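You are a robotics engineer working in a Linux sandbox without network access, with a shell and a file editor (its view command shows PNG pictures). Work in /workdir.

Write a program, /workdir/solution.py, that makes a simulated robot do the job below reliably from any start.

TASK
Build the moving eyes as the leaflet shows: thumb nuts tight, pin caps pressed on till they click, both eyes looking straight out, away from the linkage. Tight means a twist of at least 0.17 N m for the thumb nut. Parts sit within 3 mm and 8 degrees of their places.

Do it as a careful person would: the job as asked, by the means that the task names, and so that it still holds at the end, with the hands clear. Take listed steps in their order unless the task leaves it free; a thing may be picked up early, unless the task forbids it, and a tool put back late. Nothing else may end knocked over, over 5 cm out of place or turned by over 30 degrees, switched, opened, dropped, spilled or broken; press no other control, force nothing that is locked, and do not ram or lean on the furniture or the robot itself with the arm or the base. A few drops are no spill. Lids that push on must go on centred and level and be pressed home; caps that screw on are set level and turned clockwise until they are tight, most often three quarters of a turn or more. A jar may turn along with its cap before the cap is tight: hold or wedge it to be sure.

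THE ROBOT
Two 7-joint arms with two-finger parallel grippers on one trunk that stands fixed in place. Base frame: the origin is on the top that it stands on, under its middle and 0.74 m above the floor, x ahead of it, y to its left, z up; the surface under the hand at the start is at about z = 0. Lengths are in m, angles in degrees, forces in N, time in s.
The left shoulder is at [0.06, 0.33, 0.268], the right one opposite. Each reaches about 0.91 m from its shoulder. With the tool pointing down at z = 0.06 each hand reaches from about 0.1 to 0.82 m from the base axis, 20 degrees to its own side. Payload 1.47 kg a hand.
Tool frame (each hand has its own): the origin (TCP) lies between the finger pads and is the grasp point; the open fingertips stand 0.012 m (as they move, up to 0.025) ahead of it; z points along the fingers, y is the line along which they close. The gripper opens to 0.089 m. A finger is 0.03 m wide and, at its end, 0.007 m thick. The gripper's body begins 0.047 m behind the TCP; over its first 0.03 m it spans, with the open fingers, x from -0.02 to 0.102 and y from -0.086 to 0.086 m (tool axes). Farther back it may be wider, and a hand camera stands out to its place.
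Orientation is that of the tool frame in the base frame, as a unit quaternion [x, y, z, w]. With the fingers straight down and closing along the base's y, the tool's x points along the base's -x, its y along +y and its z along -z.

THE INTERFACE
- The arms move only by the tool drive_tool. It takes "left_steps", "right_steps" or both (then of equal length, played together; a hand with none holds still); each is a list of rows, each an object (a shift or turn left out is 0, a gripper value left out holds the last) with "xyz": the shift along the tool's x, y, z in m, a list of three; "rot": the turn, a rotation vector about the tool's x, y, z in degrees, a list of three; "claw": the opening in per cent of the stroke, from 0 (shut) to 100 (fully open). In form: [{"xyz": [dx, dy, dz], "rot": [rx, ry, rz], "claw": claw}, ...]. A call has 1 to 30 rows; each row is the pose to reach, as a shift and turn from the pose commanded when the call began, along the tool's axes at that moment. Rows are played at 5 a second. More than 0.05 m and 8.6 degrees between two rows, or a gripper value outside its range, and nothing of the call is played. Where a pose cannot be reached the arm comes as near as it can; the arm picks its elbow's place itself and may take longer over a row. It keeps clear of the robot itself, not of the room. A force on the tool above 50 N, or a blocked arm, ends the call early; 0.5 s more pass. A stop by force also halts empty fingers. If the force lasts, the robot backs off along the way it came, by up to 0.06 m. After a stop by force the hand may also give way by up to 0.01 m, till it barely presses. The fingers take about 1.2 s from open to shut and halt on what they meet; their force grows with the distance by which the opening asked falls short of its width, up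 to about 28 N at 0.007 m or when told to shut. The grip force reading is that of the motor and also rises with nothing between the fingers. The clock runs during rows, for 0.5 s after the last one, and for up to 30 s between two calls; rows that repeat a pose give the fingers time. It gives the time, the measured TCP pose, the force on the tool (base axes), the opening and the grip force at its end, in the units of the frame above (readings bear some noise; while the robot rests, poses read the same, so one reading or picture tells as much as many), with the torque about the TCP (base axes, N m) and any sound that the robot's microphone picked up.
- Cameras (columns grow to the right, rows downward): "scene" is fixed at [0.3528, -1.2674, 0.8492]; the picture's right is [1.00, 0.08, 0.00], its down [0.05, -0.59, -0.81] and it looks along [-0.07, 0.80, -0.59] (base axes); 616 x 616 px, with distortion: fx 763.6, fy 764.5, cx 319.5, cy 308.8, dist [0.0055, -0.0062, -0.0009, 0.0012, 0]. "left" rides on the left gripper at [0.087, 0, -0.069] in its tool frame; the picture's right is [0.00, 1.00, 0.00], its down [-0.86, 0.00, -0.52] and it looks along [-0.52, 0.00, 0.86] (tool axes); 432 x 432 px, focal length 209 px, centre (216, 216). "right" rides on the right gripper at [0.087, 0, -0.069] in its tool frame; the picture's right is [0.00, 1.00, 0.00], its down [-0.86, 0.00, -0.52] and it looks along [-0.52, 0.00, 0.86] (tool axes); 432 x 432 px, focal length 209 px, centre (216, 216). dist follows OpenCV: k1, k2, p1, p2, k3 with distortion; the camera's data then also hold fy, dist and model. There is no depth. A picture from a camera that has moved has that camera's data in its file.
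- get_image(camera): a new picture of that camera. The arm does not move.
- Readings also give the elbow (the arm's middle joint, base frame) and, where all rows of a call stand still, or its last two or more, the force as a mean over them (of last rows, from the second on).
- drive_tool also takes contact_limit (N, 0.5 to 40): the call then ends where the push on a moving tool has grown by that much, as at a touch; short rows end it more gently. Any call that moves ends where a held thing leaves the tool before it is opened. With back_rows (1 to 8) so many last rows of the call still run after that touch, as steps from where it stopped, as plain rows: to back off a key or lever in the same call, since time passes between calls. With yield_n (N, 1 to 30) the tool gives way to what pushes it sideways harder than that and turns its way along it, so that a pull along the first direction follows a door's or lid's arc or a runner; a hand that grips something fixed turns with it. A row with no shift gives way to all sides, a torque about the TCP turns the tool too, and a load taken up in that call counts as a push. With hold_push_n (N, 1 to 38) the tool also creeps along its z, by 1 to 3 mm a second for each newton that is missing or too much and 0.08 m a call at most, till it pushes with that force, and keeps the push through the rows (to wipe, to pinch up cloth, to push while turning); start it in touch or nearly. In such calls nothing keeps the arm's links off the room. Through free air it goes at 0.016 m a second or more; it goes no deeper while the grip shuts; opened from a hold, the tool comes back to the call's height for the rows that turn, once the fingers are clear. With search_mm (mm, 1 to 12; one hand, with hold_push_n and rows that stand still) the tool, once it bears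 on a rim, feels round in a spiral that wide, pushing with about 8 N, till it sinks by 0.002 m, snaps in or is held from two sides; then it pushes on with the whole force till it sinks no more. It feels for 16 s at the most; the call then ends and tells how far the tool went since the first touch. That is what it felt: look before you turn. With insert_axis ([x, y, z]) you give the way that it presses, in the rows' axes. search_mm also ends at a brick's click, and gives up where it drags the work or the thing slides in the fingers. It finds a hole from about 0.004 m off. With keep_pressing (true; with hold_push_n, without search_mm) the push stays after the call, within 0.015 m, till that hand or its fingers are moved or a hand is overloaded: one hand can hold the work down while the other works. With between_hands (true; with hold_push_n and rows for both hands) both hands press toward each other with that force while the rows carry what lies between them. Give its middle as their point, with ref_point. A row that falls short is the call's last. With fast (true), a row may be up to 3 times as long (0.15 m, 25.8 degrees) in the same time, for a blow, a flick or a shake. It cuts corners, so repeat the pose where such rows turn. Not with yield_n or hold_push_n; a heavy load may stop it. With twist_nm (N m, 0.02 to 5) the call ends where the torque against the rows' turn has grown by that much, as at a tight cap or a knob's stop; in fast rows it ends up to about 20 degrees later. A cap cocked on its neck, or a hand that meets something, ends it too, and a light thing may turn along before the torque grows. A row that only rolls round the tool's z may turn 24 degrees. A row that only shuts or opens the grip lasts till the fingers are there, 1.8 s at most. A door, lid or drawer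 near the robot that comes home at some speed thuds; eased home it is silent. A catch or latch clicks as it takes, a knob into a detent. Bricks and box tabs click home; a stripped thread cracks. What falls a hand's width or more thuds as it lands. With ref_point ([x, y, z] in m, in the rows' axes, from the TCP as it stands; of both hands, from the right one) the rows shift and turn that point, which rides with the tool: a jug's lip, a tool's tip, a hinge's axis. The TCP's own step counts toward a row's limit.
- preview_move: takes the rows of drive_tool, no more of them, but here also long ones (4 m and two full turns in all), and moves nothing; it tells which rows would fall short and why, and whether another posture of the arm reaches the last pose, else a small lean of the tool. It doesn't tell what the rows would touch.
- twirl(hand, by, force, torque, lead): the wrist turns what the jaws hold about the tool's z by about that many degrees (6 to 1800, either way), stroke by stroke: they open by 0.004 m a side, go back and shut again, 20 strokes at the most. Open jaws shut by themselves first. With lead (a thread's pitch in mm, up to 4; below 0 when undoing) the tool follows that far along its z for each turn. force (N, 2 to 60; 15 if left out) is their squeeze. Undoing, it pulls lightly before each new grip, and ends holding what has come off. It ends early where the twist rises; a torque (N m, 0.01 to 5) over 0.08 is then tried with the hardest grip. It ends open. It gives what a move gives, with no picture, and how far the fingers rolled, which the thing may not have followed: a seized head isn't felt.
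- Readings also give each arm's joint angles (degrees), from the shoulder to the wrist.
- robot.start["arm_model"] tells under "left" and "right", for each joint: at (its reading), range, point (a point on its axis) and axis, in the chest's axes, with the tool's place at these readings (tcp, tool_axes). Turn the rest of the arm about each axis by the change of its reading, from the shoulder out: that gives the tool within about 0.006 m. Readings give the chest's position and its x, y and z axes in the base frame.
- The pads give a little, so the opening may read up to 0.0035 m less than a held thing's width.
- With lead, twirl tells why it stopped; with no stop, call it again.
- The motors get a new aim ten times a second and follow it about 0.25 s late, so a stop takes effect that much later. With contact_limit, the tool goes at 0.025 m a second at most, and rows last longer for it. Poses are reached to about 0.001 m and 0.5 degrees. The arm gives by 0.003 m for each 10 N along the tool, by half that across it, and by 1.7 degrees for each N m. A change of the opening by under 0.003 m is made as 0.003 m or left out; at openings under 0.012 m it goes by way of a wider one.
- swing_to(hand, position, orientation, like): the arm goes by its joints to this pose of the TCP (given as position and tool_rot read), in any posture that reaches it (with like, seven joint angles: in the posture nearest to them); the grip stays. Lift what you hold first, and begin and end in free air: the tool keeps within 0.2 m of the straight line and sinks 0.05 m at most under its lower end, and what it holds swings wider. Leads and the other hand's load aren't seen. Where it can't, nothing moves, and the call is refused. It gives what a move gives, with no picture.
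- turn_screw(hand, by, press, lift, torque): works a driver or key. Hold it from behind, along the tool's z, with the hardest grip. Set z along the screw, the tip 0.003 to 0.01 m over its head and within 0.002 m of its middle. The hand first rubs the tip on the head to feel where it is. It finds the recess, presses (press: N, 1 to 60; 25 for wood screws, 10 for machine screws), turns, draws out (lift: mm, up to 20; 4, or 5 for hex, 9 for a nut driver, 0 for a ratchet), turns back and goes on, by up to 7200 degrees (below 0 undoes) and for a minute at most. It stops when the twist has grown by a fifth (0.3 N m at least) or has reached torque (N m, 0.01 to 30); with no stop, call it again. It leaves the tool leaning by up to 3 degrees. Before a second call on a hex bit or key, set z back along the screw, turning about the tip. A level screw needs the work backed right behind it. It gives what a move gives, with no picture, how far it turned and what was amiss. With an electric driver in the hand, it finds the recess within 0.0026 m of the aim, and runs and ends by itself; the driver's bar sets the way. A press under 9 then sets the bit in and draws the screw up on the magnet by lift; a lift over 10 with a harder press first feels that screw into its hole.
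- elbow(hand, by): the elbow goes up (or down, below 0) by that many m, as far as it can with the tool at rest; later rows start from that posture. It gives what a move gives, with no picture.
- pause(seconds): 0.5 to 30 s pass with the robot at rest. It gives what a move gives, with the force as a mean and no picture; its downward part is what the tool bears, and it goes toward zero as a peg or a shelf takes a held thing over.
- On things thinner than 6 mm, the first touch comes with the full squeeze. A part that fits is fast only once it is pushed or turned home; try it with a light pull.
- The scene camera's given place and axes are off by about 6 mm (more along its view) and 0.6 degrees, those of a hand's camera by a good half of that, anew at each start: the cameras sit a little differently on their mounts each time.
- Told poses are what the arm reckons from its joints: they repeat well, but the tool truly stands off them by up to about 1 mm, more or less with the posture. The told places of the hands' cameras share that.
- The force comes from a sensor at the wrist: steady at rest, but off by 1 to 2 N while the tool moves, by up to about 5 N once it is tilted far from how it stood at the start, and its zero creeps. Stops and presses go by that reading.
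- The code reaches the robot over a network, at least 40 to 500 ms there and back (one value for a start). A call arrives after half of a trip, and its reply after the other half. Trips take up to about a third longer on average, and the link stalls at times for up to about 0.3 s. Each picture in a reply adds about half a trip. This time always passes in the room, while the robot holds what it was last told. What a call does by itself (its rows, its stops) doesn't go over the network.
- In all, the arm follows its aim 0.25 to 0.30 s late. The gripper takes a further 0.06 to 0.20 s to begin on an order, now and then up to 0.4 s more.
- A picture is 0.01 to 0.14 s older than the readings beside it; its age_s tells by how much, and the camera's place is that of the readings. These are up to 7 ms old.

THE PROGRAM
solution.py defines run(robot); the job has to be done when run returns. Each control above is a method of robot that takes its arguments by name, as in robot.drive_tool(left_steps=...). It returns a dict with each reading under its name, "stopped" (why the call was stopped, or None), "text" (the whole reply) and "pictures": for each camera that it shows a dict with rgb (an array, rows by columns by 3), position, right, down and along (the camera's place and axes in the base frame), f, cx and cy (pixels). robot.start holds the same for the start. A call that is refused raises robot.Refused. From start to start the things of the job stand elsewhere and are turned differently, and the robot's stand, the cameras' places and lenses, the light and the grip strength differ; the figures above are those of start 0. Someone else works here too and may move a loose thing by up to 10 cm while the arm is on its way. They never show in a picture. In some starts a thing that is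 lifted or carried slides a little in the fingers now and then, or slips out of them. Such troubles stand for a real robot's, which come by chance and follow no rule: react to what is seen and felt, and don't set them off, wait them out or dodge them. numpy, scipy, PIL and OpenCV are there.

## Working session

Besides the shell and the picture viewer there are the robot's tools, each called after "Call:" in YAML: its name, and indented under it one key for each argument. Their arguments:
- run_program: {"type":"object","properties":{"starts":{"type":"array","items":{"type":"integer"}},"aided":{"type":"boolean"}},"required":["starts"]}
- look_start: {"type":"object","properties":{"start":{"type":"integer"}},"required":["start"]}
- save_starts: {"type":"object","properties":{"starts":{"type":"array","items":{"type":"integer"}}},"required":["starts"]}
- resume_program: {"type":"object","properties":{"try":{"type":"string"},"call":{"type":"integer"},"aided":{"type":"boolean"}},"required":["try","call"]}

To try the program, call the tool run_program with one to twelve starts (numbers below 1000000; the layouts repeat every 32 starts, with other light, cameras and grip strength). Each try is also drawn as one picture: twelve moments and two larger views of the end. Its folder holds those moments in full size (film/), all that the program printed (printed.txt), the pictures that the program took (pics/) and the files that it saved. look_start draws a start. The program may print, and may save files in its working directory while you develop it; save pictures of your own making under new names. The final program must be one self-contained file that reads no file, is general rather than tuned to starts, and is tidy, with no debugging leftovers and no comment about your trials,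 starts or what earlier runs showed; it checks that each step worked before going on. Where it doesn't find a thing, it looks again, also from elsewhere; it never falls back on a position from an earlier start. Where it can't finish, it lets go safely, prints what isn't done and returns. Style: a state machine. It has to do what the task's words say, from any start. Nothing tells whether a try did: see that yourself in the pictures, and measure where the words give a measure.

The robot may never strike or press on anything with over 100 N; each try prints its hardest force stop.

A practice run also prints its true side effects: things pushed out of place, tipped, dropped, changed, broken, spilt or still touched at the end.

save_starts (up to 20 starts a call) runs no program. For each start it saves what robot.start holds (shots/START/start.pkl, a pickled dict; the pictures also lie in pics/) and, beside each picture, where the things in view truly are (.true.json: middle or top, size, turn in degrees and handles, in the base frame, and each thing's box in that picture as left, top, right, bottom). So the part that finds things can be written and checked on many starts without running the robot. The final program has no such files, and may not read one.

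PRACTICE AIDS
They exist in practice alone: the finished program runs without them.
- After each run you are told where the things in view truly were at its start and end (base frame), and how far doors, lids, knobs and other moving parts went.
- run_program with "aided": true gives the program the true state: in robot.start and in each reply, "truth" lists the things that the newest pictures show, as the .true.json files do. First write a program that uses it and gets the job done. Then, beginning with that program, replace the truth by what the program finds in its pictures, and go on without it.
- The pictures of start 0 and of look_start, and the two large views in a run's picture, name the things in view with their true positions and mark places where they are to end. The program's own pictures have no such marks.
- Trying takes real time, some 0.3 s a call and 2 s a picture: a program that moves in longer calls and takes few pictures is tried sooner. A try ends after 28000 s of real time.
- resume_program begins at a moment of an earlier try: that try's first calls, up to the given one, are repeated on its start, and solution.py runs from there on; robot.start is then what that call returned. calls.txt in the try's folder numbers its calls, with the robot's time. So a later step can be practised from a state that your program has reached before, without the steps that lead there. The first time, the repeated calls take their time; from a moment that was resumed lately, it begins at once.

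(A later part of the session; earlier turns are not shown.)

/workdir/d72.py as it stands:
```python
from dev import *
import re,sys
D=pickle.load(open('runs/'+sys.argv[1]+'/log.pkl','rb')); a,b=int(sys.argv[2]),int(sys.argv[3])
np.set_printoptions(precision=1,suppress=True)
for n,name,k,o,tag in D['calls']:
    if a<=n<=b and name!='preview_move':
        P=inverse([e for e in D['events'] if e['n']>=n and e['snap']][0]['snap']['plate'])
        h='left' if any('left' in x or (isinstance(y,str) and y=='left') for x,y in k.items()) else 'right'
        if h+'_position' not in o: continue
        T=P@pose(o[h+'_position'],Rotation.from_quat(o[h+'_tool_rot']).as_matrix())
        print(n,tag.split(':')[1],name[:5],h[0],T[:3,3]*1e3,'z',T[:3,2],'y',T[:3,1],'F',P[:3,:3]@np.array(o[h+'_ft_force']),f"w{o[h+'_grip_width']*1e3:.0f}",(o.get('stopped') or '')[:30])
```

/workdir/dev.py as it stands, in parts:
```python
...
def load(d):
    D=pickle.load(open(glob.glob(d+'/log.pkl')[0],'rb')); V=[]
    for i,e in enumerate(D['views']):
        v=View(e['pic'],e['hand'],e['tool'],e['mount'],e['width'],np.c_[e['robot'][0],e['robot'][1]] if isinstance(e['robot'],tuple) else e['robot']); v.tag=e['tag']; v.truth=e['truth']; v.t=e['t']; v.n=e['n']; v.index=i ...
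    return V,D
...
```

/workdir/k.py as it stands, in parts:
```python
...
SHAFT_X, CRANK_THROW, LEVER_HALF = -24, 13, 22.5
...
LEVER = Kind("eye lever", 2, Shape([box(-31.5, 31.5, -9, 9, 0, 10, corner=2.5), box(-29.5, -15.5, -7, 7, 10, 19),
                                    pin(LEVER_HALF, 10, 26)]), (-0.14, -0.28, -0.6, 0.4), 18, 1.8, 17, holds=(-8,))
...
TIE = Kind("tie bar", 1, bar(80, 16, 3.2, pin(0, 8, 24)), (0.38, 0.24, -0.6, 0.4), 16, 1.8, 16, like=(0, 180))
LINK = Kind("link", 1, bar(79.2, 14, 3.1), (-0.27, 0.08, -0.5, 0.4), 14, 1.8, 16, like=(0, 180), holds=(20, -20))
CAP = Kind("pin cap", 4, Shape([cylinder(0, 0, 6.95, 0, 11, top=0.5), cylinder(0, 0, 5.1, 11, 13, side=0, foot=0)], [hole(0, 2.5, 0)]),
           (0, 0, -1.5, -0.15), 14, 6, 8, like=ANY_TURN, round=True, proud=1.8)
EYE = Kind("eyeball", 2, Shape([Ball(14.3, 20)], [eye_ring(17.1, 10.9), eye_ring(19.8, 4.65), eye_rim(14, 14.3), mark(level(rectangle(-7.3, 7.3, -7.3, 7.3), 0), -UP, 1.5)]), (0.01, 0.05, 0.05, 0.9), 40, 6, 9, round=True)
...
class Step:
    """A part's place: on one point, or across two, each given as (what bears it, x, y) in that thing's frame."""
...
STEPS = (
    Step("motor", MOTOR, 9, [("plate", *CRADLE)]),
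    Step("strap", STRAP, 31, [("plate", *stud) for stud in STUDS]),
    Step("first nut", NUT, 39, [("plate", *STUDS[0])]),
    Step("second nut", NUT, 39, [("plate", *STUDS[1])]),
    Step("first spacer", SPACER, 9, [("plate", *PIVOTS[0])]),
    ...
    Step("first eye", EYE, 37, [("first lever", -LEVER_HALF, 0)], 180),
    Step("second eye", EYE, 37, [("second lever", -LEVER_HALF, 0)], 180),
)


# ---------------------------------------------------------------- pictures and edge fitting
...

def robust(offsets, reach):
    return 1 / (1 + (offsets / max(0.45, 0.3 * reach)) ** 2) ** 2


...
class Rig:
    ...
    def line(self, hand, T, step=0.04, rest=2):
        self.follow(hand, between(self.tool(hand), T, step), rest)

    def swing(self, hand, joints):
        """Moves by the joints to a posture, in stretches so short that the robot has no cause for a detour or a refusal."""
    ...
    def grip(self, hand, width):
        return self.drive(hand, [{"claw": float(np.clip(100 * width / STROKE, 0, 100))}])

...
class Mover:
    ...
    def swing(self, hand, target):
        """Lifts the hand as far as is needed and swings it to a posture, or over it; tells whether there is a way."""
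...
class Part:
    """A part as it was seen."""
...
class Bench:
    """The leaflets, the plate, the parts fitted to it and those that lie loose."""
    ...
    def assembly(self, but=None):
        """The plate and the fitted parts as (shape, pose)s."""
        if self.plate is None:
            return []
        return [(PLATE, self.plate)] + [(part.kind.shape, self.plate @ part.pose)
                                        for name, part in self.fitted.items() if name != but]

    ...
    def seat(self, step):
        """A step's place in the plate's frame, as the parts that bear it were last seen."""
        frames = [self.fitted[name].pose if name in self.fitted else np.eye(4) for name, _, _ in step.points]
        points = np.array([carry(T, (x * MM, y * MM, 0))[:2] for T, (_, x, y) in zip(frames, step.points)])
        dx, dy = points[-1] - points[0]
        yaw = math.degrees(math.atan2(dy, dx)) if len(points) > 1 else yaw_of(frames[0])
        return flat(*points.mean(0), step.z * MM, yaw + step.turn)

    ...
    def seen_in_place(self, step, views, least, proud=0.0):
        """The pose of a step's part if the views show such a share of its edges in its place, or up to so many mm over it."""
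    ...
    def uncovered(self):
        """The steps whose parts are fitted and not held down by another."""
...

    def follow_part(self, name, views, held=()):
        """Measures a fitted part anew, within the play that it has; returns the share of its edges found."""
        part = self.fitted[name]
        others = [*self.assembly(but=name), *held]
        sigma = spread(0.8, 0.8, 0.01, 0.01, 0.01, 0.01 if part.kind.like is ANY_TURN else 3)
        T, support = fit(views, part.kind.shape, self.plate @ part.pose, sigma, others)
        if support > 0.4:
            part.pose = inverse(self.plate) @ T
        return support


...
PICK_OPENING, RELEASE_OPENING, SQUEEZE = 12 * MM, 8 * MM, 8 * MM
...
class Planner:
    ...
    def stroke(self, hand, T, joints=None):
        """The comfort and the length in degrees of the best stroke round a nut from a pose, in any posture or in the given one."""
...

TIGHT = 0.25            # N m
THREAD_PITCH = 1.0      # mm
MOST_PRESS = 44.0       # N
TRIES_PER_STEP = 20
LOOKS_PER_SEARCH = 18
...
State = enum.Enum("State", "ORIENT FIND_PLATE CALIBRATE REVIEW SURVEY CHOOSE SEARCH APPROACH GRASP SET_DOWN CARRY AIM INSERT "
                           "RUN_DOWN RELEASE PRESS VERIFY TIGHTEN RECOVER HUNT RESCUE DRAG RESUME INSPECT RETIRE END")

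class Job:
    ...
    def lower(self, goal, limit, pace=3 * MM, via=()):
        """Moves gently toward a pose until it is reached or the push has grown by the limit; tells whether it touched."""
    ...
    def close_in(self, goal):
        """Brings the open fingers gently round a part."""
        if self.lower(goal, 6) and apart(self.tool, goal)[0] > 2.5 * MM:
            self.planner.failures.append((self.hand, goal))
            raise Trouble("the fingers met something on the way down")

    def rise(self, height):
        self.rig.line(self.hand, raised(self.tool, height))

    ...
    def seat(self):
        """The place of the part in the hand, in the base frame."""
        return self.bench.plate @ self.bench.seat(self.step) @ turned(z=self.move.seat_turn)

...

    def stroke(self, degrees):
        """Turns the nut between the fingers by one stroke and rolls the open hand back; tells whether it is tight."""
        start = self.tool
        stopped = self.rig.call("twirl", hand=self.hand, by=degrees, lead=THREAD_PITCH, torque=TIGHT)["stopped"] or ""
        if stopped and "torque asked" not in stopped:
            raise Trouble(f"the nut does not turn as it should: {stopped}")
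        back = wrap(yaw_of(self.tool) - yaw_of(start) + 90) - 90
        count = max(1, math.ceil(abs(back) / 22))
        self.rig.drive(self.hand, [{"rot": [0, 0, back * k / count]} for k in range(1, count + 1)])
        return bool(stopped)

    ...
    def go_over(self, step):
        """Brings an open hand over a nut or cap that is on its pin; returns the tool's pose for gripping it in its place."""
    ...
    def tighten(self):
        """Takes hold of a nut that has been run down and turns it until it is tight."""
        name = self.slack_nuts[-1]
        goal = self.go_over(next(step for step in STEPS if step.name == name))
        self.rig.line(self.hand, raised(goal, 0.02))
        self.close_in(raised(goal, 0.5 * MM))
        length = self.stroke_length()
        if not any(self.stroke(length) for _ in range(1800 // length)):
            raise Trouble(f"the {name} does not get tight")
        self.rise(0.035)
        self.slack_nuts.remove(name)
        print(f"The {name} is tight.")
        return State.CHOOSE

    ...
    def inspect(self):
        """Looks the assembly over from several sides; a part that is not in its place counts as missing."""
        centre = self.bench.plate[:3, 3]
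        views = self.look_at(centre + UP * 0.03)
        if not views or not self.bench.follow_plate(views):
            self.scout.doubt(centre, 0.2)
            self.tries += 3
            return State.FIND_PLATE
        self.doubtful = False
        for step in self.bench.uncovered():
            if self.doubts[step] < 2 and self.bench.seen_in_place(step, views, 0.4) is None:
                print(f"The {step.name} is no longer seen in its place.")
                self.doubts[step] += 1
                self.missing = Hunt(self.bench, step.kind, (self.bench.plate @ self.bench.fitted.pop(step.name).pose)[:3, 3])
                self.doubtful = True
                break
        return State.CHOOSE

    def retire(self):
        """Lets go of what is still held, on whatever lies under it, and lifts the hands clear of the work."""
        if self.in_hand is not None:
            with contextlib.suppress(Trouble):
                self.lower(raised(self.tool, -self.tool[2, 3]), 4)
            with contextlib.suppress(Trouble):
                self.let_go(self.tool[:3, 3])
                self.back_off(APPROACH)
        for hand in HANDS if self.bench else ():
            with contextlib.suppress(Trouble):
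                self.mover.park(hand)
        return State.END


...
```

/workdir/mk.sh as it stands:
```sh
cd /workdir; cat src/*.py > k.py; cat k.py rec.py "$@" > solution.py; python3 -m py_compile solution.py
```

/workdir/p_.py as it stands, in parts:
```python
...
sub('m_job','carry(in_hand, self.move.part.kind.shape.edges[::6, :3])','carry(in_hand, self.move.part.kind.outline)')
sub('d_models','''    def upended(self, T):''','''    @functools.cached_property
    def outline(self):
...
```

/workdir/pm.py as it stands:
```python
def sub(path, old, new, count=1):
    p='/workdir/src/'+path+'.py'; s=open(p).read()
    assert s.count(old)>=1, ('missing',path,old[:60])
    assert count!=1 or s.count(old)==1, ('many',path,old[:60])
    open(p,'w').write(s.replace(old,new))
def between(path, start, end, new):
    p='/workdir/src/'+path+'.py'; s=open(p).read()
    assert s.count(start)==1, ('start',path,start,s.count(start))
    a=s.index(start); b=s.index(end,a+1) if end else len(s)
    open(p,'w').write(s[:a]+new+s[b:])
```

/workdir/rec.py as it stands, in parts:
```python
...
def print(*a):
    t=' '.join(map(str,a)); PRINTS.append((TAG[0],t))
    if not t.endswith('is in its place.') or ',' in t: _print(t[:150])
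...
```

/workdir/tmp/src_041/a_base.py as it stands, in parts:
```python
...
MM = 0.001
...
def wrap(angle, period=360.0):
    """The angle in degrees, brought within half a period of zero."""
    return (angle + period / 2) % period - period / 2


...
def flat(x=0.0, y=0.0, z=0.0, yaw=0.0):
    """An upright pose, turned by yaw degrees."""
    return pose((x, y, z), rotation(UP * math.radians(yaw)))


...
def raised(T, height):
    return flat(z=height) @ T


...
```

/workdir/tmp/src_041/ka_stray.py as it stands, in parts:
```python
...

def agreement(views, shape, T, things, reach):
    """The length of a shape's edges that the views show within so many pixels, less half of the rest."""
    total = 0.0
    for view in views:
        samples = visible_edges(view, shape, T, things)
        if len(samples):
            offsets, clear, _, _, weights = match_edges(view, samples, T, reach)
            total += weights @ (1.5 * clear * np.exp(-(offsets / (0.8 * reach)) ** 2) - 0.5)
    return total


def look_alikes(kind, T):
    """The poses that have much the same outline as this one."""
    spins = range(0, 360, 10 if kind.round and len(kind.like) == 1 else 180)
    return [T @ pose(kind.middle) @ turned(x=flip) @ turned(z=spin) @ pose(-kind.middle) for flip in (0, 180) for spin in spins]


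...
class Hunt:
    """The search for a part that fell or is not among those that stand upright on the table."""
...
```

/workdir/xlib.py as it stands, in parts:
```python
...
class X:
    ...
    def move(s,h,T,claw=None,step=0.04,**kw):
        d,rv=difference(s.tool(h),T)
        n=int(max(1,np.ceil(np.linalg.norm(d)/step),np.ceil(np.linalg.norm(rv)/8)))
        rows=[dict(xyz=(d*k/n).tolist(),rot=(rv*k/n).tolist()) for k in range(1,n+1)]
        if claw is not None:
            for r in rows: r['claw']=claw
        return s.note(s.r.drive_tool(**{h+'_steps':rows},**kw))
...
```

```bash
cd /workdir; python3 d72.py 042_start129 276 333 | cut -c1-120 | awk 'NR<12 || NR%4==0'; python3 - <<'E'
import pickle
D=pickle.load(open('runs/042_start129/log.pkl','rb'))
for c in D['calls']:
    if c[1]=='twirl' and (c[0] in(148,183,244) or 249<c[0]<333): print(c[0],c[2]['hand'][0],c[2]['by'],c[3]['text'][:170].replace('\n',' ') if c[0] in(148,256,284,300,320,329,331) else '',end='|')
print()
for v in D['views'][48:73]: print(v['tag'][2:6],[(t['centre'][2],t['yaw']) for t in v['truth'] if 'nut' in t['name'] and t['centre'][2]>0.03],end=' ')
E
python3 d72.py 042_start142 156 173;  python3 d72.py 042_start144 616 712 | awk 'NR<14 || NR%3==0' | cut -c1-130
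```

```text
276 tighten drive r [85.4 69.  98.1] z [-0. -0. -1.] y [-0.  1. -0.] F [ 0.3  0.5 -0.2] w38 
278 tighten drive r [ 85.9   8.5 104. ] z [ 0.  0. -1.] y [0. 1. 0.] F [-0.1  0.4 -0.1] w38 
279 tighten drive r [ 85.9   8.6 104. ] z [ 0.  0. -1.] y [0. 1. 0.] F [ 0.1  0.4 -0.1] w38 
281 tighten drive r [85.   8.4 88. ] z [ 0.  0. -1.] y [0. 1. 0.] F [ 0.3  0.4 -0.2] w38 
282 tighten drive r [85.8  8.4 69.1] z [ 0.  0. -1.] y [0. 1. 0.] F [ 0.3  0.5 -0.2] w38 
283 tighten twirl r [85.3  8.6 68.8] z [ 0. -0. -1.] y [ 0.5 -0.9  0. ] F [ 0.2  0.6 -0.4] w38 
284 tighten drive r [85.4  8.4 68.2] z [ 0. -0. -1.] y [ 0.  1. -0.] F [ 0.1  0.4 -0.3] w38 
285 tighten twirl r [85.5  8.3 69.3] z [ 0. -0. -1.] y [ 0.5 -0.9  0. ] F [ 0.4  0.6 -0.3] w37 
286 tighten drive r [86.   8.9 69.6] z [ 0. -0. -1.] y [ 0.  1. -0.] F [ 0.1  0.4 -0.4] w37 
287 tighten twirl r [85.8  8.6 69. ] z [-0. -0. -1.] y [ 0.5 -0.9  0. ] F [ 0.3  0.4 -0.4] w38 
288 tighten drive r [86.1  9.4 69.7] z [ 0.  0. -1.] y [0. 1. 0.] F [ 0.3  0.8 -0.6] w38 
289 tighten twirl r [86.5  8.7 68.7] z [ 0.  0. -1.] y [ 0.5 -0.9 -0. ] F [ 0.3  0.4 -0.4] w38 
293 tighten twirl r [85.7  8.2 68.5] z [-0.  0. -1.] y [ 0.5 -0.9 -0. ] F [-0.1  0.5 -0.5] w38 
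297 tighten twirl r [86.3  9.6 67.5] z [-0.  0. -1.] y [ 0.5 -0.9 -0. ] F [ 0.1  0.4 -0.3] w38 
301 tighten twirl r [86.1  9.3 66.7] z [-0.  0. -1.] y [ 0.9 -0.4 -0. ] F [ 0.2  0.2 -0.5] w38 
305 tighten twirl r [85.8  8.3 65.5] z [-0.  0. -1.] y [ 0.5 -0.9 -0. ] F [ 0.3  0.3 -0.3] w38 
311 tighten drive r [ 85.5   8.9 103.6] z [-0.  0. -1.] y [0. 1. 0.] F [ 0.3  0.1 -0.4] w38 
316 tighten drive r [85.5  9.  68.3] z [ 0.  0. -1.] y [-0.  1.  0.] F [ 0.5  0.4 -0.6] w38 
320 tighten drive r [86.4  9.7 68. ] z [-0. -0. -1.] y [-0.  1. -0.] F [ 0.4  0.1 -0.4] w38 
324 tighten drive r [85.8  8.6 67.7] z [-0.  0. -1.] y [-0.  1.  0.] F [ 0.1  0.1 -0.7] w38 
328 tighten drive r [86.7  9.4 67.7] z [-0.  0. -1.] y [-0.  1.  0.] F [ 0.6  0.7 -0.2] w38 
332 tighten drive r [85.6  8.8 66.2] z [-0.  0. -1.] y [-0.  1.  0.] F [ 0.6  0.6 -1.1] w38 
183 r 143.9999999999997 |244 r 143.9999999999997 |256 r 150 t: 578.0 left_position: [0.0437, 0.1431, 0.6059] left_tool_rot: [0.999, -0.045, -0.002, 0.001] left_ft_force: [-0.2, 1.0, -1.2] left_mean force: [-0.13, 0.87, -1.1] left_|258 r 150 |260 r 150 |262 r 150 |264 r 150 |266 r 150 |268 r 150 |270 r 150 |272 r 150 |274 r 150 |283 r 150 |285 r 150 |287 r 150 |289 r 150 |291 r 150 |293 r 150 |295 r 150 |297 r 150 |299 r 150 |301 r 150 |303 r 150 |305 r 150 |315 r 150 |317 r 150 |319 r 150 |321 r 150 |323 r 150 |325 r 150 |327 r 150 |329 r 150 t: 1062.8 left_position: [0.0437, 0.1431, 0.6059] left_tool_rot: [0.999, -0.045, -0.002, 0.001] left_ft_force: [-0.5, 1.1, -1.5] left_mean force: [-0.53, 0.99, -1.54] lef|331 r 150 t: 1093.5 left_position: [0.0437, 0.1431, 0.6059] left_tool_rot: [0.999, -0.045, -0.002, 0.001] left_ft_force: [-0.5, 1.0, -1.7] left_mean force: [-0.49, 0.96, -1.47] lef|
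run_ [(0.046, 174.0)] veri [(0.046, 174.0)] appr [(0.046, 174.0)] gras [(0.046, 174.0)] carr [(0.046, 174.0), (0.075, 15.0)] aim [(0.046, 174.0), (0.058, 15.0)] run_ [(0.046, 174.0), (0.051, -135.0)] run_ [(0.046, 174.0), (0.051, 75.0)] run_ [(0.046, 174.0), (0.05, -75.0)] run_ [(0.046, 174.0), (0.05, 136.0)] run_ [(0.046, 174.0), (0.049, -14.0)] run_ [(0.046, 174.0), (0.049, -164.0)] run_ [(0.046, 174.0), (0.049, 47.0)] run_ [(0.046, 174.0), (0.048, -103.0)] run_ [(0.046, 174.0), (0.048, 107.0)] run_ [(0.046, 174.0), (0.047, -43.0)] run_ [(0.046, 174.0), (0.047, 167.0)] run_ [(0.046, 174.0), (0.046, 18.0)] run_ [(0.046, 174.0), (0.046, -126.0)] veri [(0.046, 174.0), (0.046, -126.0)] tigh [(0.046, 174.0), (0.046, -126.0)] tigh [(0.046, 174.0), (0.045, 160.0)] reco [(0.045, -47.0), (0.045, 161.0)] tigh [(0.045, -47.0), (0.045, 161.0)] appr [(0.045, -47.0), (0.045, 161.0)] 157 aim drive r [83.5  9.4 81.5] z [-0.  0. -1.] y [ 0.5 -0.9 -0. ] F [ 0.2 -0.1 -0.1] w25 
159 aim drive r [85.7  8.2 77.7] z [-0. -0. -1.] y [ 0.5 -0.9  0. ] F [-0.1 -0.1 -0.1] w25 
160 insert drive r [85.7  7.9 75.7] z [-0. -0. -1.] y [ 0.5 -0.9  0. ] F [ 0.1 -0.2  0.6] w25 stopped in row 4 (right hand):
161 insert drive r [85.9  8.1 75.2] z [-0. -0. -1.] y [ 0.5 -0.9  0. ] F [-0.5 -0.2  0.6] w25 stopped in row 5 (right hand):
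162 insert drive r [86.   8.  89.3] z [-0. -0. -1.] y [ 0.5 -0.9  0. ] F [ 0.1 -0.1 -0.4] w25 
164 carry drive r [ 98.4 -15.5  91.7] z [-0.  0. -1.] y [ 0.5 -0.9 -0. ] F [-0.1 -0.1 -0.3] w25 
166 aim drive r [88.4  9.8 83.8] z [-0. -0. -1.] y [ 0.5 -0.9 -0. ] F [-0.  -0.1 -0.2] w25 
168 aim drive r [88.6 10.4 81.3] z [-0. -0. -1.] y [ 0.5 -0.9 -0. ] F [-0.  -0.3 -0.1] w25 
169 insert drive r [88.2 10.1 77.5] z [-0. -0. -1.] y [ 0.5 -0.9 -0. ] F [-0.  -0.3 -0.2] w25 stopped in row 6 (right hand):
170 insert drive r [90.9  9.  71.5] z [-0. -0. -1.] y [ 0.5 -0.9 -0. ] F [0.1 1.1 1.3] w24 stopped in row 5 (right hand):
171 run_down twirl r [90.6  7.3 72.6] z [-0. -0. -1.] y [-0.9  0.5  0. ] F [ 0.  -0.   0.2] w38 
172 run_down drive r [90.1  8.  72.6] z [-0. -0. -1.] y [ 0.5 -0.9 -0. ] F [-0.1 -0.1  0.1] w37 
616 insert drive r [-36.  -11.7  87.3] z [ 0.1 -0.2 -1. ] y [-1.  -0.3  0. ] F [0.8 0.8 7. ] w14 
617 release drive r [-35.9 -11.6  87.4] z [ 0.1 -0.2 -1. ] y [-1.  -0.3 -0. ] F [-1.1  1.1 -0.9] w22 
618 release drive r [-34.7 -12.7 100.1] z [ 0.1 -0.2 -1. ] y [-1.  -0.3 -0. ] F [-1.2  1.1 -1. ] w22 
619 press swing r [-125.1 -181.3  374. ] z [ 0.1 -0.1 -1. ] y [-0.6  0.8 -0.1] F [-0.8  1.1 -1. ] w22 
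620 press swing r [  66.4 -253.2  606. ] z [-0. -0. -1.] y [ 0.7  0.8 -0. ] F [-0.8  1.4 -1.1] w22 
621 press swing l [ -79.5 -301.6  390.4] z [-0. -0. -1.] y [ 0.8  0.6 -0. ] F [-0.2  0.1 -1. ] w0 
622 press swing l [-161.9 -298.7  129.9] z [-0. -0. -1.] y [ 0.9  0.5 -0. ] F [-0.  -0.4 -1. ] w0 
623 press swing l [ -91.  -144.9  169.5] z [ 0. -0. -1.] y [0.9 0.5 0. ] F [-0.3 -0.1 -0.5] w0 
624 press swing l [-32.3 -11.2 139.1] z [-0. -0. -1.] y [ 0.9  0.5 -0. ] F [-0.  -0.3 -0.4] w0 
626 press drive l [-33.5 -10.4 118.4] z [-0.  0. -1.] y [ 0.9  0.5 -0. ] F [-0.4 -0.3 -0.8] w0 
627 press drive l [-33.5 -10.4 118.6] z [-0.  0. -1.] y [ 0.9  0.5 -0. ] F [-0.5 -0.5 -0.9] w26 
629 press drive l [-31.7 -10.1 102.7] z [-0.  0. -1.] y [ 0.9  0.5 -0. ] F [-0.3 -0.1 -0.2] w26 
630 press drive l [-31.8 -10.1 102.7] z [-0.  0. -1.] y [ 0.9  0.5 -0. ] F [-0.4 -0.4  0. ] w0 
632 press drive l [-31.8 -10.   92.2] z [-0.  0. -1.] y [ 0.9  0.5 -0. ] F [-0.4 -0.5  2.1] w0 
635 press drive l [-31.7  -9.8  91.7] z [ 0.  0. -1.] y [0.9 0.5 0. ] F [-0.5 -0.8  8.4] w0 
638 press drive l [-31.7  -9.6  91.4] z [ 0.  0. -1.] y [0.9 0.5 0. ] F [ 0.1 -0.4 13. ] w0 
641 press drive l [-31.5  -9.7  90.3] z [ 0.  0. -1.] y [0.9 0.5 0. ] F [ 0.7 -0.4 16.7] w0 
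646 hunt swing l [  2.8  -0.7 120.2] z [-0.  0. -1.] y [ 0.2 -1.  -0. ] F [-0.6 -0.1 -0.5] w0 
651 hunt swing l [-64.5  17.1 120.2] z [ 0.  0. -1.] y [0.7 0.7 0. ] F [-0.1 -0.2 -0.7] w89 
657 hunt drive l [-26.3 -49.4 120.1] z [ 0.  0. -1.] y [-1.  -0.2 -0. ] F [-0.3  0.  -0.5] w89 
663 press drive l [-32.3  -9.9 103.5] z [-0.  0. -1.] y [-0.9 -0.5  0. ] F [-0.5 -0.5 -0.6] w26 
666 press drive l [-31.7  -9.3  90.9] z [ 0. -0. -1.] y [-0.9 -0.5  0. ] F [-0.5 -1.2  3.8] w0 
669 press drive l [-31.7  -9.6  90.7] z [ 0.  0. -1.] y [-0.9 -0.5 -0. ] F [ 0.4 -0.6  8.6] w0 
672 press drive l [-31.8  -9.5  90.6] z [ 0.  0. -1.] y [-0.9 -0.5 -0. ] F [ 0.1 -1.3 13.8] w0 
675 press drive l [-31.8  -9.5  90.4] z [ 0.  0. -1.] y [-0.9 -0.5 -0. ] F [-0.2 -1.6 19.5] w0 
678 press drive l [-31.8  -9.4  90.1] z [ 0.  0. -1.] y [-0.9 -0.5 -0. ] F [-0.4 -1.3 23.7] w0 
681 press drive l [-31.8  -9.5  89.9] z [ 0.  0. -1.] y [-0.9 -0.5 -0. ] F [-0.3 -1.  29.7] w0 
684 press drive l [-31.7  -9.3  90.8] z [ 0. -0. -1.] y [-0.9 -0.5 -0. ] F [-0.9 -0.7  2.8] w0 
688 press drive l [-32.4 -10.  119.7] z [ 0. -0. -1.] y [ 0.5 -0.9  0. ] F [-0.6 -0.6 -0.6] w26 
692 press drive l [-32.2 -10.1  91. ] z [-0.  0. -1.] y [ 0.5 -0.9 -0. ] F [-0.7 -1.   2.5] w0 
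695 press drive l [-32.   -9.3  90.8] z [-0.  0. -1.] y [ 0.5 -0.9 -0. ] F [-1.7 -3.1  9.7] w0 
698 press drive l [-31.9  -9.7  90.6] z [ 0.  0. -1.] y [ 0.5 -0.9 -0. ] F [-0.7 -1.3 14. ] w0 
701 press drive l [-31.9  -9.6  90.5] z [ 0.  0. -1.] y [ 0.5 -0.9 -0. ] F [-1.3 -2.4 19.3] w0 
704 press drive l [-31.9  -9.6  90.4] z [ 0.  0. -1.] y [ 0.5 -0.9 -0. ] F [-0.3 -3.3 25.5] w0 
707 press drive l [-32.1  -9.7  90.3] z [ 0.  0. -1.] y [ 0.5 -0.9 -0. ] F [-0.2 -2.6 30.3] w0 
710 press drive l [-31.9  -9.8  90.3] z [ 0.  0. -1.] y [ 0.5 -0.9 -0. ] F [ 0.1 -2.3 35.1] w0 
```

```bash
cd /workdir; python3 - <<'E'
import pickle,glob,re
D=pickle.load(open('runs/042_start129/log.pkl','rb')); t=0
for c in D['calls']:
    if c[1]=='twirl' and 249<c[0]<333:
        o=c[3]; print(c[0],round(o['t']-t),{k:v for k,v in o.items() if not re.match('left_|right_|chest|text|truth|t$',k)},o['right_torque'],o['right_gripper_force'])
        if c[0] in (299,331): print(o['text'][-500:])
    t=c[3].get('t',t)
for d in sorted(glob.glob('runs/04[12]_*')+glob.glob('runs/031_*')):
    D=pickle.load(open(d+'/log.pkl','rb'))
    print(d[5:],[sum(c[1]=='twirl' for c in D['calls'] if e['n0']<c[0]<=e['n']) for e in D['events'] if e['tag'].endswith('tighten')],round(max(max(c[3].get('left_gripper_force',0),c[3].get('right_gripper_force',0)) for c in D['calls']),1),end=' | ')
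E
```

```text
256 8 {'stopped': None, 'fingers rolled': 150.0, 'strokes': 2} [-0.02, 0.05, 0.0] 0.1
258 9 {'stopped': None, 'fingers rolled': 150.0, 'strokes': 2} [-0.07, 0.04, 0.0] 0.1
260 9 {'stopped': None, 'fingers rolled': 150.0, 'strokes': 2} [-0.09, 0.03, -0.01] 0.2
262 10 {'stopped': None, 'fingers rolled': 150.0, 'strokes': 2} [-0.02, 0.05, -0.01] 0.0
264 11 {'stopped': None, 'fingers rolled': 150.0, 'strokes': 2} [-0.06, 0.01, -0.01] 0.0
266 28 {'stopped': None, 'fingers rolled': 150.0, 'strokes': 4} [-0.03, 0.03, -0.01] 0.2
268 10 {'stopped': None, 'fingers rolled': 150.0, 'strokes': 2} [-0.04, 0.01, -0.01] 0.1
270 10 {'stopped': None, 'fingers rolled': 150.0, 'strokes': 2} [-0.04, 0.04, 0.0] 0.1
272 10 {'stopped': None, 'fingers rolled': 150.0, 'strokes': 2} [-0.03, 0.07, -0.01] 0.1
274 25 {'stopped': 'the twist at the wrist rose to the torque asked for', 'fingers rolled': 75.0, 'strokes': 4} [-0.03, 0.07, -0.01] 0.1
283 9 {'stopped': None, 'fingers rolled': 150.0, 'strokes': 2} [-0.05, 0.1, 0.0] 0.1
285 11 {'stopped': None, 'fingers rolled': 150.0, 'strokes': 2} [-0.03, 0.12, 0.0] 0.0
287 18 {'stopped': None, 'fingers rolled': 150.0, 'strokes': 3} [-0.03, 0.09, 0.0] 0.0
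289 18 {'stopped': None, 'fingers rolled': 150.0, 'strokes': 3} [-0.01, 0.08, 0.0] 0.0
291 19 {'stopped': None, 'fingers rolled': 150.0, 'strokes': 3} [-0.07, 0.1, 0.0] 0.0
293 10 {'stopped': None, 'fingers rolled': 150.0, 'strokes': 2} [-0.07, 0.05, -0.01] 0.1
295 10 {'stopped': None, 'fingers rolled': 150.0, 'strokes': 2} [-0.04, 0.09, 0.0] 0.0
297 18 {'stopped': None, 'fingers rolled': 150.0, 'strokes': 3} [-0.04, 0.06, 0.0] 0.1
299 20 {'stopped': None, 'fingers rolled': 150.0, 'strokes': 3} [-0.05, 0.05, 0.0] 0.1
ow: [0.0619, 0.4059, 0.5562]
right_position: [0.415, -0.2, 0.0672]
right_tool_rot: [0.993, -0.121, 0.0, -0.006]
right_ft_force: [0.2, 0.3, -0.2]
right_mean force: [0.31, 0.11, -0.21]
right_torque: [-0.05, 0.05, 0.0]
right_grip_width: 0.0381
right_gripper_force: 0.1
right_joint angles: [7.9, -0.2, 11.9, 147.7, 1.2, 32.1, 32.7]
right_elbow: [0.109, -0.3122, 0.5613]
chest position: [-0.0, 0.0001, 0.268]
chest axes: [[1.0, 0.0, 0.0], [0.0, 1.0, 0.0], [0.0, 0.0, 1.0]]
fingers rolled: 150.0
strokes: 3
301 28 {'stopped': None, 'fingers rolled': 150.0, 'strokes': 4} [0.0, 0.07, 0.0] 0.1
303 19 {'stopped': None, 'fingers rolled': 150.0, 'strokes': 3} [-0.05, 0.07, 0.01] 0.0
305 18 {'stopped': None, 'fingers rolled': 150.0, 'strokes': 3} [-0.01, 0.08, 0.0] 0.0
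315 9 {'stopped': None, 'fingers rolled': 150.0, 'strokes': 2} [0.01, 0.08, 0.01] 0.1
317 11 {'stopped': None, 'fingers rolled': 150.0, 'strokes': 2} [0.01, 0.06, 0.0] 0.0
319 18 {'stopped': None, 'fingers rolled': 150.0, 'strokes': 3} [0.01, 0.12, 0.0] 0.0
321 11 {'stopped': None, 'fingers rolled': 150.0, 'strokes': 2} [-0.02, 0.1, 0.0] 0.0
323 9 {'stopped': None, 'fingers rolled': 150.0, 'strokes': 2} [-0.02, 0.08, 0.0] 0.1
325 10 {'stopped': None, 'fingers rolled': 150.0, 'strokes': 2} [-0.04, 0.11, 0.0] 0.1
327 10 {'stopped': None, 'fingers rolled': 150.0, 'strokes': 2} [-0.02, 0.12, 0.0] 0.0
329 9 {'stopped': None, 'fingers rolled': 150.0, 'strokes': 2} [-0.04, 0.13, 0.0] 0.0
331 29 {'stopped': 'the twist at the wrist rose to the torque asked for', 'fingers rolled': 137.0, 'strokes': 4} [-0.03, 0.12, 0.0] 0.1
0664]
right_tool_rot: [0.977, 0.213, 0.002, -0.003]
right_ft_force: [0.6, 0.0, -0.6]
right_mean force: [0.66, 0.13, -0.58]
right_torque: [-0.03, 0.12, 0.0]
right_grip_width: 0.0376
right_gripper_force: 0.1
right_joint angles: [9.5, -0.1, 10.6, 147.8, 0.6, 32.0, -5.0]
right_elbow: [0.1089, -0.312, 0.561]
chest position: [-0.0, 0.0001, 0.268]
chest axes: [[1.0, 0.0, 0.0], [0.0, 1.0, 0.0], [0.0, 0.0, 1.0]]
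fingers rolled: 137.0
strokes: 4
stopped: the twist at the wrist rose to the torque asked for
031_start32 [3, 3] 20.3 | 031_start34 [3, 3] 23.7 | 031_start47 [3, 3] 28.0 | 031_start48 [12, 12, 12, 12, 12, 12, 12, 12, 12, 12, 12, 12, 12, 12, 12, 12, 12, 12, 12, 12, 12] 28.1 | 031_start49 [3, 3] 23.5 | 031_start50 [3, 3] 28.2 | 031_start52 [3, 3] 23.3 | 031_start58 [3, 3] 25.2 | 031_start59 [3, 3] 26.9 | 031_start60 [3, 3] 22.1 | 031_start61 [3, 4] 21.1 | 031_start62 [4, 3] 22.9 | 041_start102 [8, 4] 20.2 | 041_start103 [3, 3] 28.0 | 041_start105 [4, 3] 27.8 | 041_start106 [3, 3] 27.8 | 041_start108 [3, 3] 23.5 | 041_start109 [3, 3] 28.1 | 041_start111 [3, 3] 26.4 | 041_start115 [3, 3] 23.4 | 041_start117 [4, 4] 23.1 | 041_start119 [3, 3] 28.4 | 041_start121 [3, 3] 28.3 | 041_start124 [3, 1] 28.2 | 042_start128 [3, 3] 28.0 | 042_start129 [10, 12, 9] 21.3 | 042_start132 [3, 3] 24.1 | 042_start133 [3, 2] 28.1 | 042_start135 [3, 3] 24.6 | 042_start136 [3, 3] 26.9 | 042_start139 [3, 2] 25.3 | 042_start142 [3, 3] 28.3 | 042_start144 [3, 3] 23.6 | 042_start145 [3, 3] 28.2 | 042_start146 [3, 3] 28.0 | 042_start148 [3, 2] 28.5 | 
```

```bash
cd /workdir; cat > /tmp/ed.py <<'E'
from pm import *
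import re
s=open('src/ka_stray.py').read()
a=s.index('def agreement('); b=s.index('def look_alikes(')
text=s[a:b]; open('src/ka_stray.py','w').write(s[:a]+s[b:])
sub('e_vision','def robust(offsets', text+'def robust(offsets')
sub('k_bench', "    def follow_part(self", '''    def swing(self, angle):
        """Takes the levers to stand at an angle to their places, with all that rides on them."""
        turn = flat(-LEVER_HALF * MM, yaw=angle) @ flat(LEVER_HALF * MM)
        for step in STEPS:
            if step.kind in (LEVER, TIE, LINK, CAP, EYE) and step.name in self.fitted:
                self.fitted[step.name].pose = self.seat(step) @ turn if step.kind is LEVER else self.seat(step)

    def follow_linkage(self, views):
        """Measures the angle by which the tied levers have swung within their play."""
        def shown(angle):
            self.swing(angle)
            return sum(agreement(views, part.kind.shape, self.plate @ part.pose, self.assembly(but=name), 2)
                       for name, part in self.fitted.items() if part.kind in (LEVER, TIE, CAP))

        angle = max(np.arange(-7, 7.1, 0.7), key=shown)
        self.swing(angle)
        return angle

    def follow_part(self''')
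sub('d_models', "    Step(\"second eye\", EYE, 37, [(\"second lever\", -LEVER_HALF, 0)], 180),\n)\n", "    Step(\"second eye\", EYE, 37, [(\"second lever\", -LEVER_HALF, 0)], 180),\n)\nSTEP_NAMED = {step.name: step for step in STEPS}\n")
sub('m_job', "self.go_over(next(step for step in STEPS if step.name == name))", "self.go_over(STEP_NAMED[name])")
sub('m_job', "TIGHT = 0.25            # N m\n", "TIGHT = 0.25            # N m\nLEAST_TIGHT = 0.2       # N m, for fingers too weak to hold more\nMOST_SWING = 1.8        # degrees\n")
sub('m_job', """    def stroke(self, degrees):""", """    def stroke(self, degrees, torque=TIGHT, force=15):""")
sub('m_job', "lead=THREAD_PITCH, torque=TIGHT)", "lead=THREAD_PITCH, torque=torque, force=force)")
sub('m_job', """        if not any(self.stroke(length) for _ in range(1800 // length)):
""", """        torques = np.interp(range(0, 1800, length), (600, 1200), (TIGHT, LEAST_TIGHT))
        if not any(self.stroke(length, float(torque), 60) for torque in torques):
""")
sub('m_job', "RESUME INSPECT RETIRE", "RESUME INSPECT SQUARE RETIRE")
between('m_job', "        self.doubtful = False\n        for step in self.bench.uncovered", "    def retire(self)", '''        swing = self.bench.follow_linkage(views) if "tie bar" in self.bench.fitted else 0.0
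        for step in self.bench.uncovered():
            if self.doubts[step] < 2 and self.bench.seen_in_place(step, views, 0.4) is None:
                print(f"The {step.name} is no longer seen in its place.")
                self.doubts[step] += 1
                self.missing = Hunt(self.bench, step.kind, (self.bench.plate @ self.bench.fitted.pop(step.name).pose)[:3, 3])
                return State.CHOOSE
        self.doubtful = False
        return State.SQUARE if self.step is None and abs(swing) > MOST_SWING and self.tries < 8 else State.CHOOSE

    def square(self):
        """Takes the tie bar by its cap and shifts it until the eyes look straight out."""
        step, self.doubtful = STEP_NAMED["tie bar's cap"], True
        self.tries += 4
        goal = raised(self.go_over(step), 1.5 * MM)
        self.rig.line(self.hand, raised(goal, 0.015))
        self.close_in(goal)
        self.bench.swing(0.0)
        self.rig.grip(self.hand, self.move.width - SQUEEZE / 2)
        with contextlib.suppress(Trouble):
            self.lower(raised(self.bench.plate @ self.bench.seat(step) @ self.move.grasp, 1.5 * MM), 8, MM)
        self.rig.grip(self.hand, self.move.opening)
        self.rise(0.04)
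        return State.CHOOSE

''')
E
PYTHONPATH=. python3 /tmp/ed.py; sh build.sh; sed -n 1,60p src/a_base.py | grep -n "def flat" -A4; cat > d78.py <<'E'
# measured swing at the last inspection against the truth
from err_lib import *
import glob,sys
for d in sorted(sum([glob.glob(g) for g in sys.argv[1:]],[])):
    V,D=load(d); X=D['extra']
    for e in [e for e in D['events'] if e['tag']=='17:inspect']:
        s=e['snap']; b=Bench(X['floor'],X['tints'],[np.zeros(3)]); b.plate=s['plate']
        b.fitted={k:Part(STEP_NAMED[k].kind,T) for k,T in s['fitted'].items()}
        W=V[e['views']-3:e['views']]; t0=time.time(); a=b.follow_linkage(W); dt=time.time()-t0
        T=W[-1].truth; py=[t for t in T if 'plate' in t['name']][0]['yaw']
        L=[wrap(t['yaw']-py-90) for t in T if 'lever' in t['name']]
        print(d[5:],f'{a:.1f}',L,f'{dt:.0f}s',[st.name for st in b.uncovered() if b.seen_in_place(st,W,0.4) is None],end=' | ')
E
python3 d78.py 'runs/041_*' 'runs/042_*'
```

```text
48:def flat(x=0.0, y=0.0, z=0.0, yaw=0.0):
49-    """An upright pose, turned by yaw degrees."""
50-    return pose((x, y, z), rotation(UP * math.radians(yaw)))
51-
52-
041_start102 -1.4 [-1.0, 0.0] 1s [] | 041_start103 3.5 [4.0, 4.0] 1s [] | 041_start106 0.0 [0.0, 0.0] 1s [] | 041_start108 1.4 [0.0, 0.0] 1s [] | 041_start109 0.7 [1.0, -1.0] 1s [] | 041_start111 2.8 [2.0, 2.0] 1s [] | 041_start115 -2.8 [-3.0, -2.0] 1s [] | 041_start117 0.0 [1.0, 0.0] 1s [] | 041_start119 1.4 [2.0, 1.0] 1s [] | 041_start121 0.7 [0.0, 1.0] 1s [] | 041_start124 -1.4 [0.0, -1.0] 1s [] | 042_start128 0.7 [1.0, 1.0] 1s [] | 042_start129 -2.1 [-1.0, -1.0] 1s [] | 042_start132 -1.4 [-1.0, 0.0] 1s [] | 042_start133 -4.2 [-5.0, -4.0] 1s [] | 042_start135 -1.4 [0.0, -1.0] 1s [] | 042_start136 -1.4 [0.0, -1.0] 1s [] | 042_start139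 -0.7 [0.0, 0.0] 1s [] | 042_start142 0.0 [0.0, 1.0] 1s [] | 042_start144 1.4 [2.0, 1.0] 1s [] | 042_start145 2.1 [2.0, 1.0] 1s [] | 042_start146 0.0 [0.0, -1.0] 1s [] | 042_start148 -1.4 [-1.0, 0.0] 1s [] | 
```

```bash
cd /workdir; sed -i 's/^MOST_SWING = 1.8 /MOST_SWING = 2.4 /' src/m_job.py; python3 ev.py 042_start133 '^16:verify'; python3 ev.py 041_start103 '^16:verify'; python3 ev.py 042_start129 '^3:verify'; sed -i "s/^    return State.CHOOSE\$/    self.doubtful\|=self.step is None\n    return State.CHOOSE/" mkres.py; sh build.sh; python3 mkres.py 042_start133 $(python3 ev.py 042_start133 '^16:verify' | sed 's/.* n[0-9]*-\([0-9]*\) .*/\1/')
```

```text
16:verify n704-705 v144-145 real1 cpu0 dt0 
16:verify n664-665 v136-137 real1 cpu0 dt0 
3:verify n248-249 v67-68 real1 cpu0 dt0 
16:verify []
```

Call:
resume_program:
  try: "runs/042_start133"
  call: 705
  aided: true

```text
start 133: the program ran to its end; ended at 1557 s after 38 calls; force stops 0; side effects: none; picture: runs/043_start133/film.png
truly, at the start (base frame, m): eye drive plate middle [0.35, -0.144, 0.024], turned -45.0 degrees; white spacer middle [0.053, -0.141, 0.009], turned 96.0 degrees; blue eye lever middle [0.338, 0.241, 0.013], turned 170.0 degrees; eyeball middle [0.353, 0.035, 0.017], turned 28.0 degrees; white spacer middle [0.249, 0.212, 0.009], turned 134.0 degrees; eyeball middle [0.307, 0.09, 0.017], turned -98.0 degrees; gear motor middle [0.463, -0.391, 0.017], turned -36.0 degrees; motor strap middle [0.336, -0.334, 0.004], turned 14.0 degrees; orange crank wheel middle [0.585, -0.276, 0.014], turned -120.0 degrees; red tie bar middle [0.12, 0.025, 0.012], turned 159.0 degrees; green link middle [0.765, -0.145, 0.004], turned 173.0 degrees; thumb nut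 middle [0.409, -0.521, 0.007], turned -61.0 degrees; thumb nut middle [0.496, -0.278, 0.007], turned 19.0 degrees; pin cap middle [0.402, -0.005, 0.007], turned 132.0 degrees; pin cap middle [0.458, -0.054, 0.007], turned -79.0 degrees; pin cap middle [0.555, -0.405, 0.007], turned -138.0 degrees
truly, at the end (base frame, m): eye drive plate middle [0.35, -0.145, 0.024], turned -45.0 degrees; white spacer middle [0.259, -0.133, 0.018], turned 113.0 degrees; blue eye lever middle [0.33, -0.174, 0.04], turned 45.0 degrees; eyeball middle [0.315, -0.19, 0.054], turned -45.0 degrees; white spacer middle [0.315, -0.19, 0.018], turned 90.0 degrees; blue eye lever middle [0.274, -0.117, 0.04], turned 45.0 degrees; eyeball middle [0.259, -0.133, 0.054], turned -45.0 degrees; gear motor middle [0.421, -0.162, 0.025], turned -46.0 degrees; motor strap middle [0.438, -0.178, 0.035], turned 45.0 degrees; orange crank wheel middle [0.404, -0.144, 0.047], turned -46.0 degrees; red tie bar middle [0.318, -0.13, 0.049], turned 135.0 degrees; green link middle [0.356, -0.142, 0.049], turned -17.0 degrees; thumb nut middle [0.416, -0.2, 0.045], turned -28.0 degrees; thumb nut middle [0.459, -0.158, 0.045], turned -174.0 degrees; pin cap middle [0.29, -0.101, 0.052], turned 2.0 degrees; pin cap middle [0.318, -0.13, 0.06], turned 116.0 degrees
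The moving eyes are built.
real 59s robot 1556s calls 38 pics 7
```

```bash
cd /workdir; python3 mkres.py 042_start129 249 4
```

```text
3:verify ['first nut', 'second nut']
```

Call:
resume_program:
  try: "runs/042_start129"
  call: 249
  aided: true

```text
start 129: the program ran to its end; ended at 838 s after 73 calls; force stops 0; side effects: none; picture: runs/044_start129/film.png
truly, at the start (base frame, m): eye drive plate middle [0.35, -0.144, 0.024], turned -45.0 degrees; white spacer middle [0.187, 0.009, 0.009], turned 86.0 degrees; blue eye lever middle [0.133, -0.177, 0.013], turned 81.0 degrees; eyeball middle [0.241, -0.237, 0.017], turned 172.0 degrees; white spacer middle [0.295, 0.107, 0.009], turned -140.0 degrees; blue eye lever middle [0.111, -0.074, 0.013], turned 62.0 degrees; eyeball middle [0.258, 0.037, 0.017], turned 115.0 degrees; gear motor middle [0.568, -0.303, 0.017], turned 22.0 degrees; motor strap middle [0.609, -0.2, 0.004], turned -41.0 degrees; orange crank wheel middle [0.242, -0.358, 0.014], turned 56.0 degrees; red tie bar middle [0.14, 0.075, 0.012], turned -125.0 degrees; green link middle [0.458, -0.056, 0.004], turned -81.0 degrees; thumb nut middle [0.481, -0.239, 0.007], turned -3.0 degrees; thumb nut middle [0.499, -0.348, 0.007], turned -10.0 degrees; pin cap middle [0.357, 0.067, 0.007], turned -130.0 degrees; pin cap middle [0.167, 0.209, 0.007], turned -164.0 degrees
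truly, at the end (base frame, m): eye drive plate middle [0.349, -0.145, 0.024], turned -46.0 degrees; white spacer middle [0.258, -0.133, 0.018], turned 82.0 degrees; blue eye lever middle [0.133, -0.177, 0.013], turned 81.0 degrees; eyeball middle [0.241, -0.237, 0.017], turned 172.0 degrees; white spacer middle [0.295, 0.107, 0.009], turned -140.0 degrees; blue eye lever middle [0.111, -0.074, 0.013], turned 62.0 degrees; eyeball middle [0.258, 0.037, 0.017], turned 115.0 degrees; gear motor middle [0.42, -0.163, 0.025], turned -45.0 degrees; motor strap middle [0.436, -0.178, 0.035], turned -136.0 degrees; orange crank wheel middle [0.242, -0.358, 0.014], turned 56.0 degrees; red tie bar middle [0.14, 0.075, 0.012], turned -125.0 degrees; green link middle [0.458, -0.056, 0.004], turned -81.0 degrees; thumb nut middle [0.415, -0.2, 0.045], turned -47.0 degrees; thumb nut middle [0.458, -0.158, 0.045], turned 167.0 degrees; pin cap middle [0.357, 0.067, 0.007], turned -130.0 degrees; pin cap middle [0.167, 0.209, 0.007], turned -164.0 degrees
The second nut is tight.
The first nut is tight.
Not done: second spacer, first lever, second lever, crank, tie bar, link, first lever's cap, second lever's cap, tie bar's cap, crank's cap, first eye
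real 258s robot 838s calls 73 pics 7
```

```bash
cd /workdir; python3 - <<'E'
import pickle,glob,re
D=pickle.load(open('runs/044_start129/log.pkl','rb')); t=0
for c in D['calls']:
    if c[1]=='twirl':
        o=c[3]; print(c[0],round(o['t']-t),c[2]['torque'],{k:v for k,v in o.items() if not re.match('left_|right_|chest|text|truth|t$',k)})
    t=c[3].get('t',t)
for v in D['views']: print(v['tag'][2:6],[(t['centre'][2],t['yaw']) for t in v['truth'] if ('nut' in t['name'] and t['centre'][2]>0.03) or 'plate' in t['name']],end=' ')
E
```

```text
7 8 0.25 {'stopped': None, 'fingers rolled': 150.0, 'strokes': 2}
9 9 0.25 {'stopped': None, 'fingers rolled': 150.0, 'strokes': 2}
11 9 0.25 {'stopped': None, 'fingers rolled': 150.0, 'strokes': 2}
13 10 0.25 {'stopped': None, 'fingers rolled': 150.0, 'strokes': 2}
15 10 0.25 {'stopped': None, 'fingers rolled': 150.0, 'strokes': 2}
17 10 0.2375 {'stopped': None, 'fingers rolled': 150.0, 'strokes': 2}
19 31 0.225 {'stopped': None, 'fingers rolled': 150.0, 'strokes': 5}
21 14 0.21250000000000002 {'stopped': 'the twist at the wrist rose to the torque asked for', 'fingers rolled': 1.0, 'strokes': 2}
30 8 0.25 {'stopped': None, 'fingers rolled': 150.0, 'strokes': 2}
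32 10 0.25 {'stopped': None, 'fingers rolled': 150.0, 'strokes': 2}
34 9 0.25 {'stopped': None, 'fingers rolled': 150.0, 'strokes': 2}
36 11 0.25 {'stopped': None, 'fingers rolled': 150.0, 'strokes': 2}
38 10 0.25 {'stopped': None, 'fingers rolled': 150.0, 'strokes': 2}
40 20 0.2375 {'stopped': None, 'fingers rolled': 150.0, 'strokes': 3}
42 14 0.225 {'stopped': 'the twist at the wrist rose to the torque asked for', 'fingers rolled': 17.0, 'strokes': 2}
tigh [(0.024, -46.0), (0.046, 174.0), (0.046, -126.0)] tigh [(0.024, -46.0), (0.046, 174.0), (0.045, 167.0)] appr [(0.024, -46.0), (0.045, -47.0), (0.045, 167.0)] gras [(0.024, -46.0), (0.045, -47.0), (0.045, 167.0)] carr [(0.024, -46.0), (0.045, -47.0), (0.045, 167.0)] aim [(0.024, -46.0), (0.045, -47.0), (0.045, 167.0)] veri [(0.024, -46.0), (0.045, -47.0), (0.045, 167.0)] 
```

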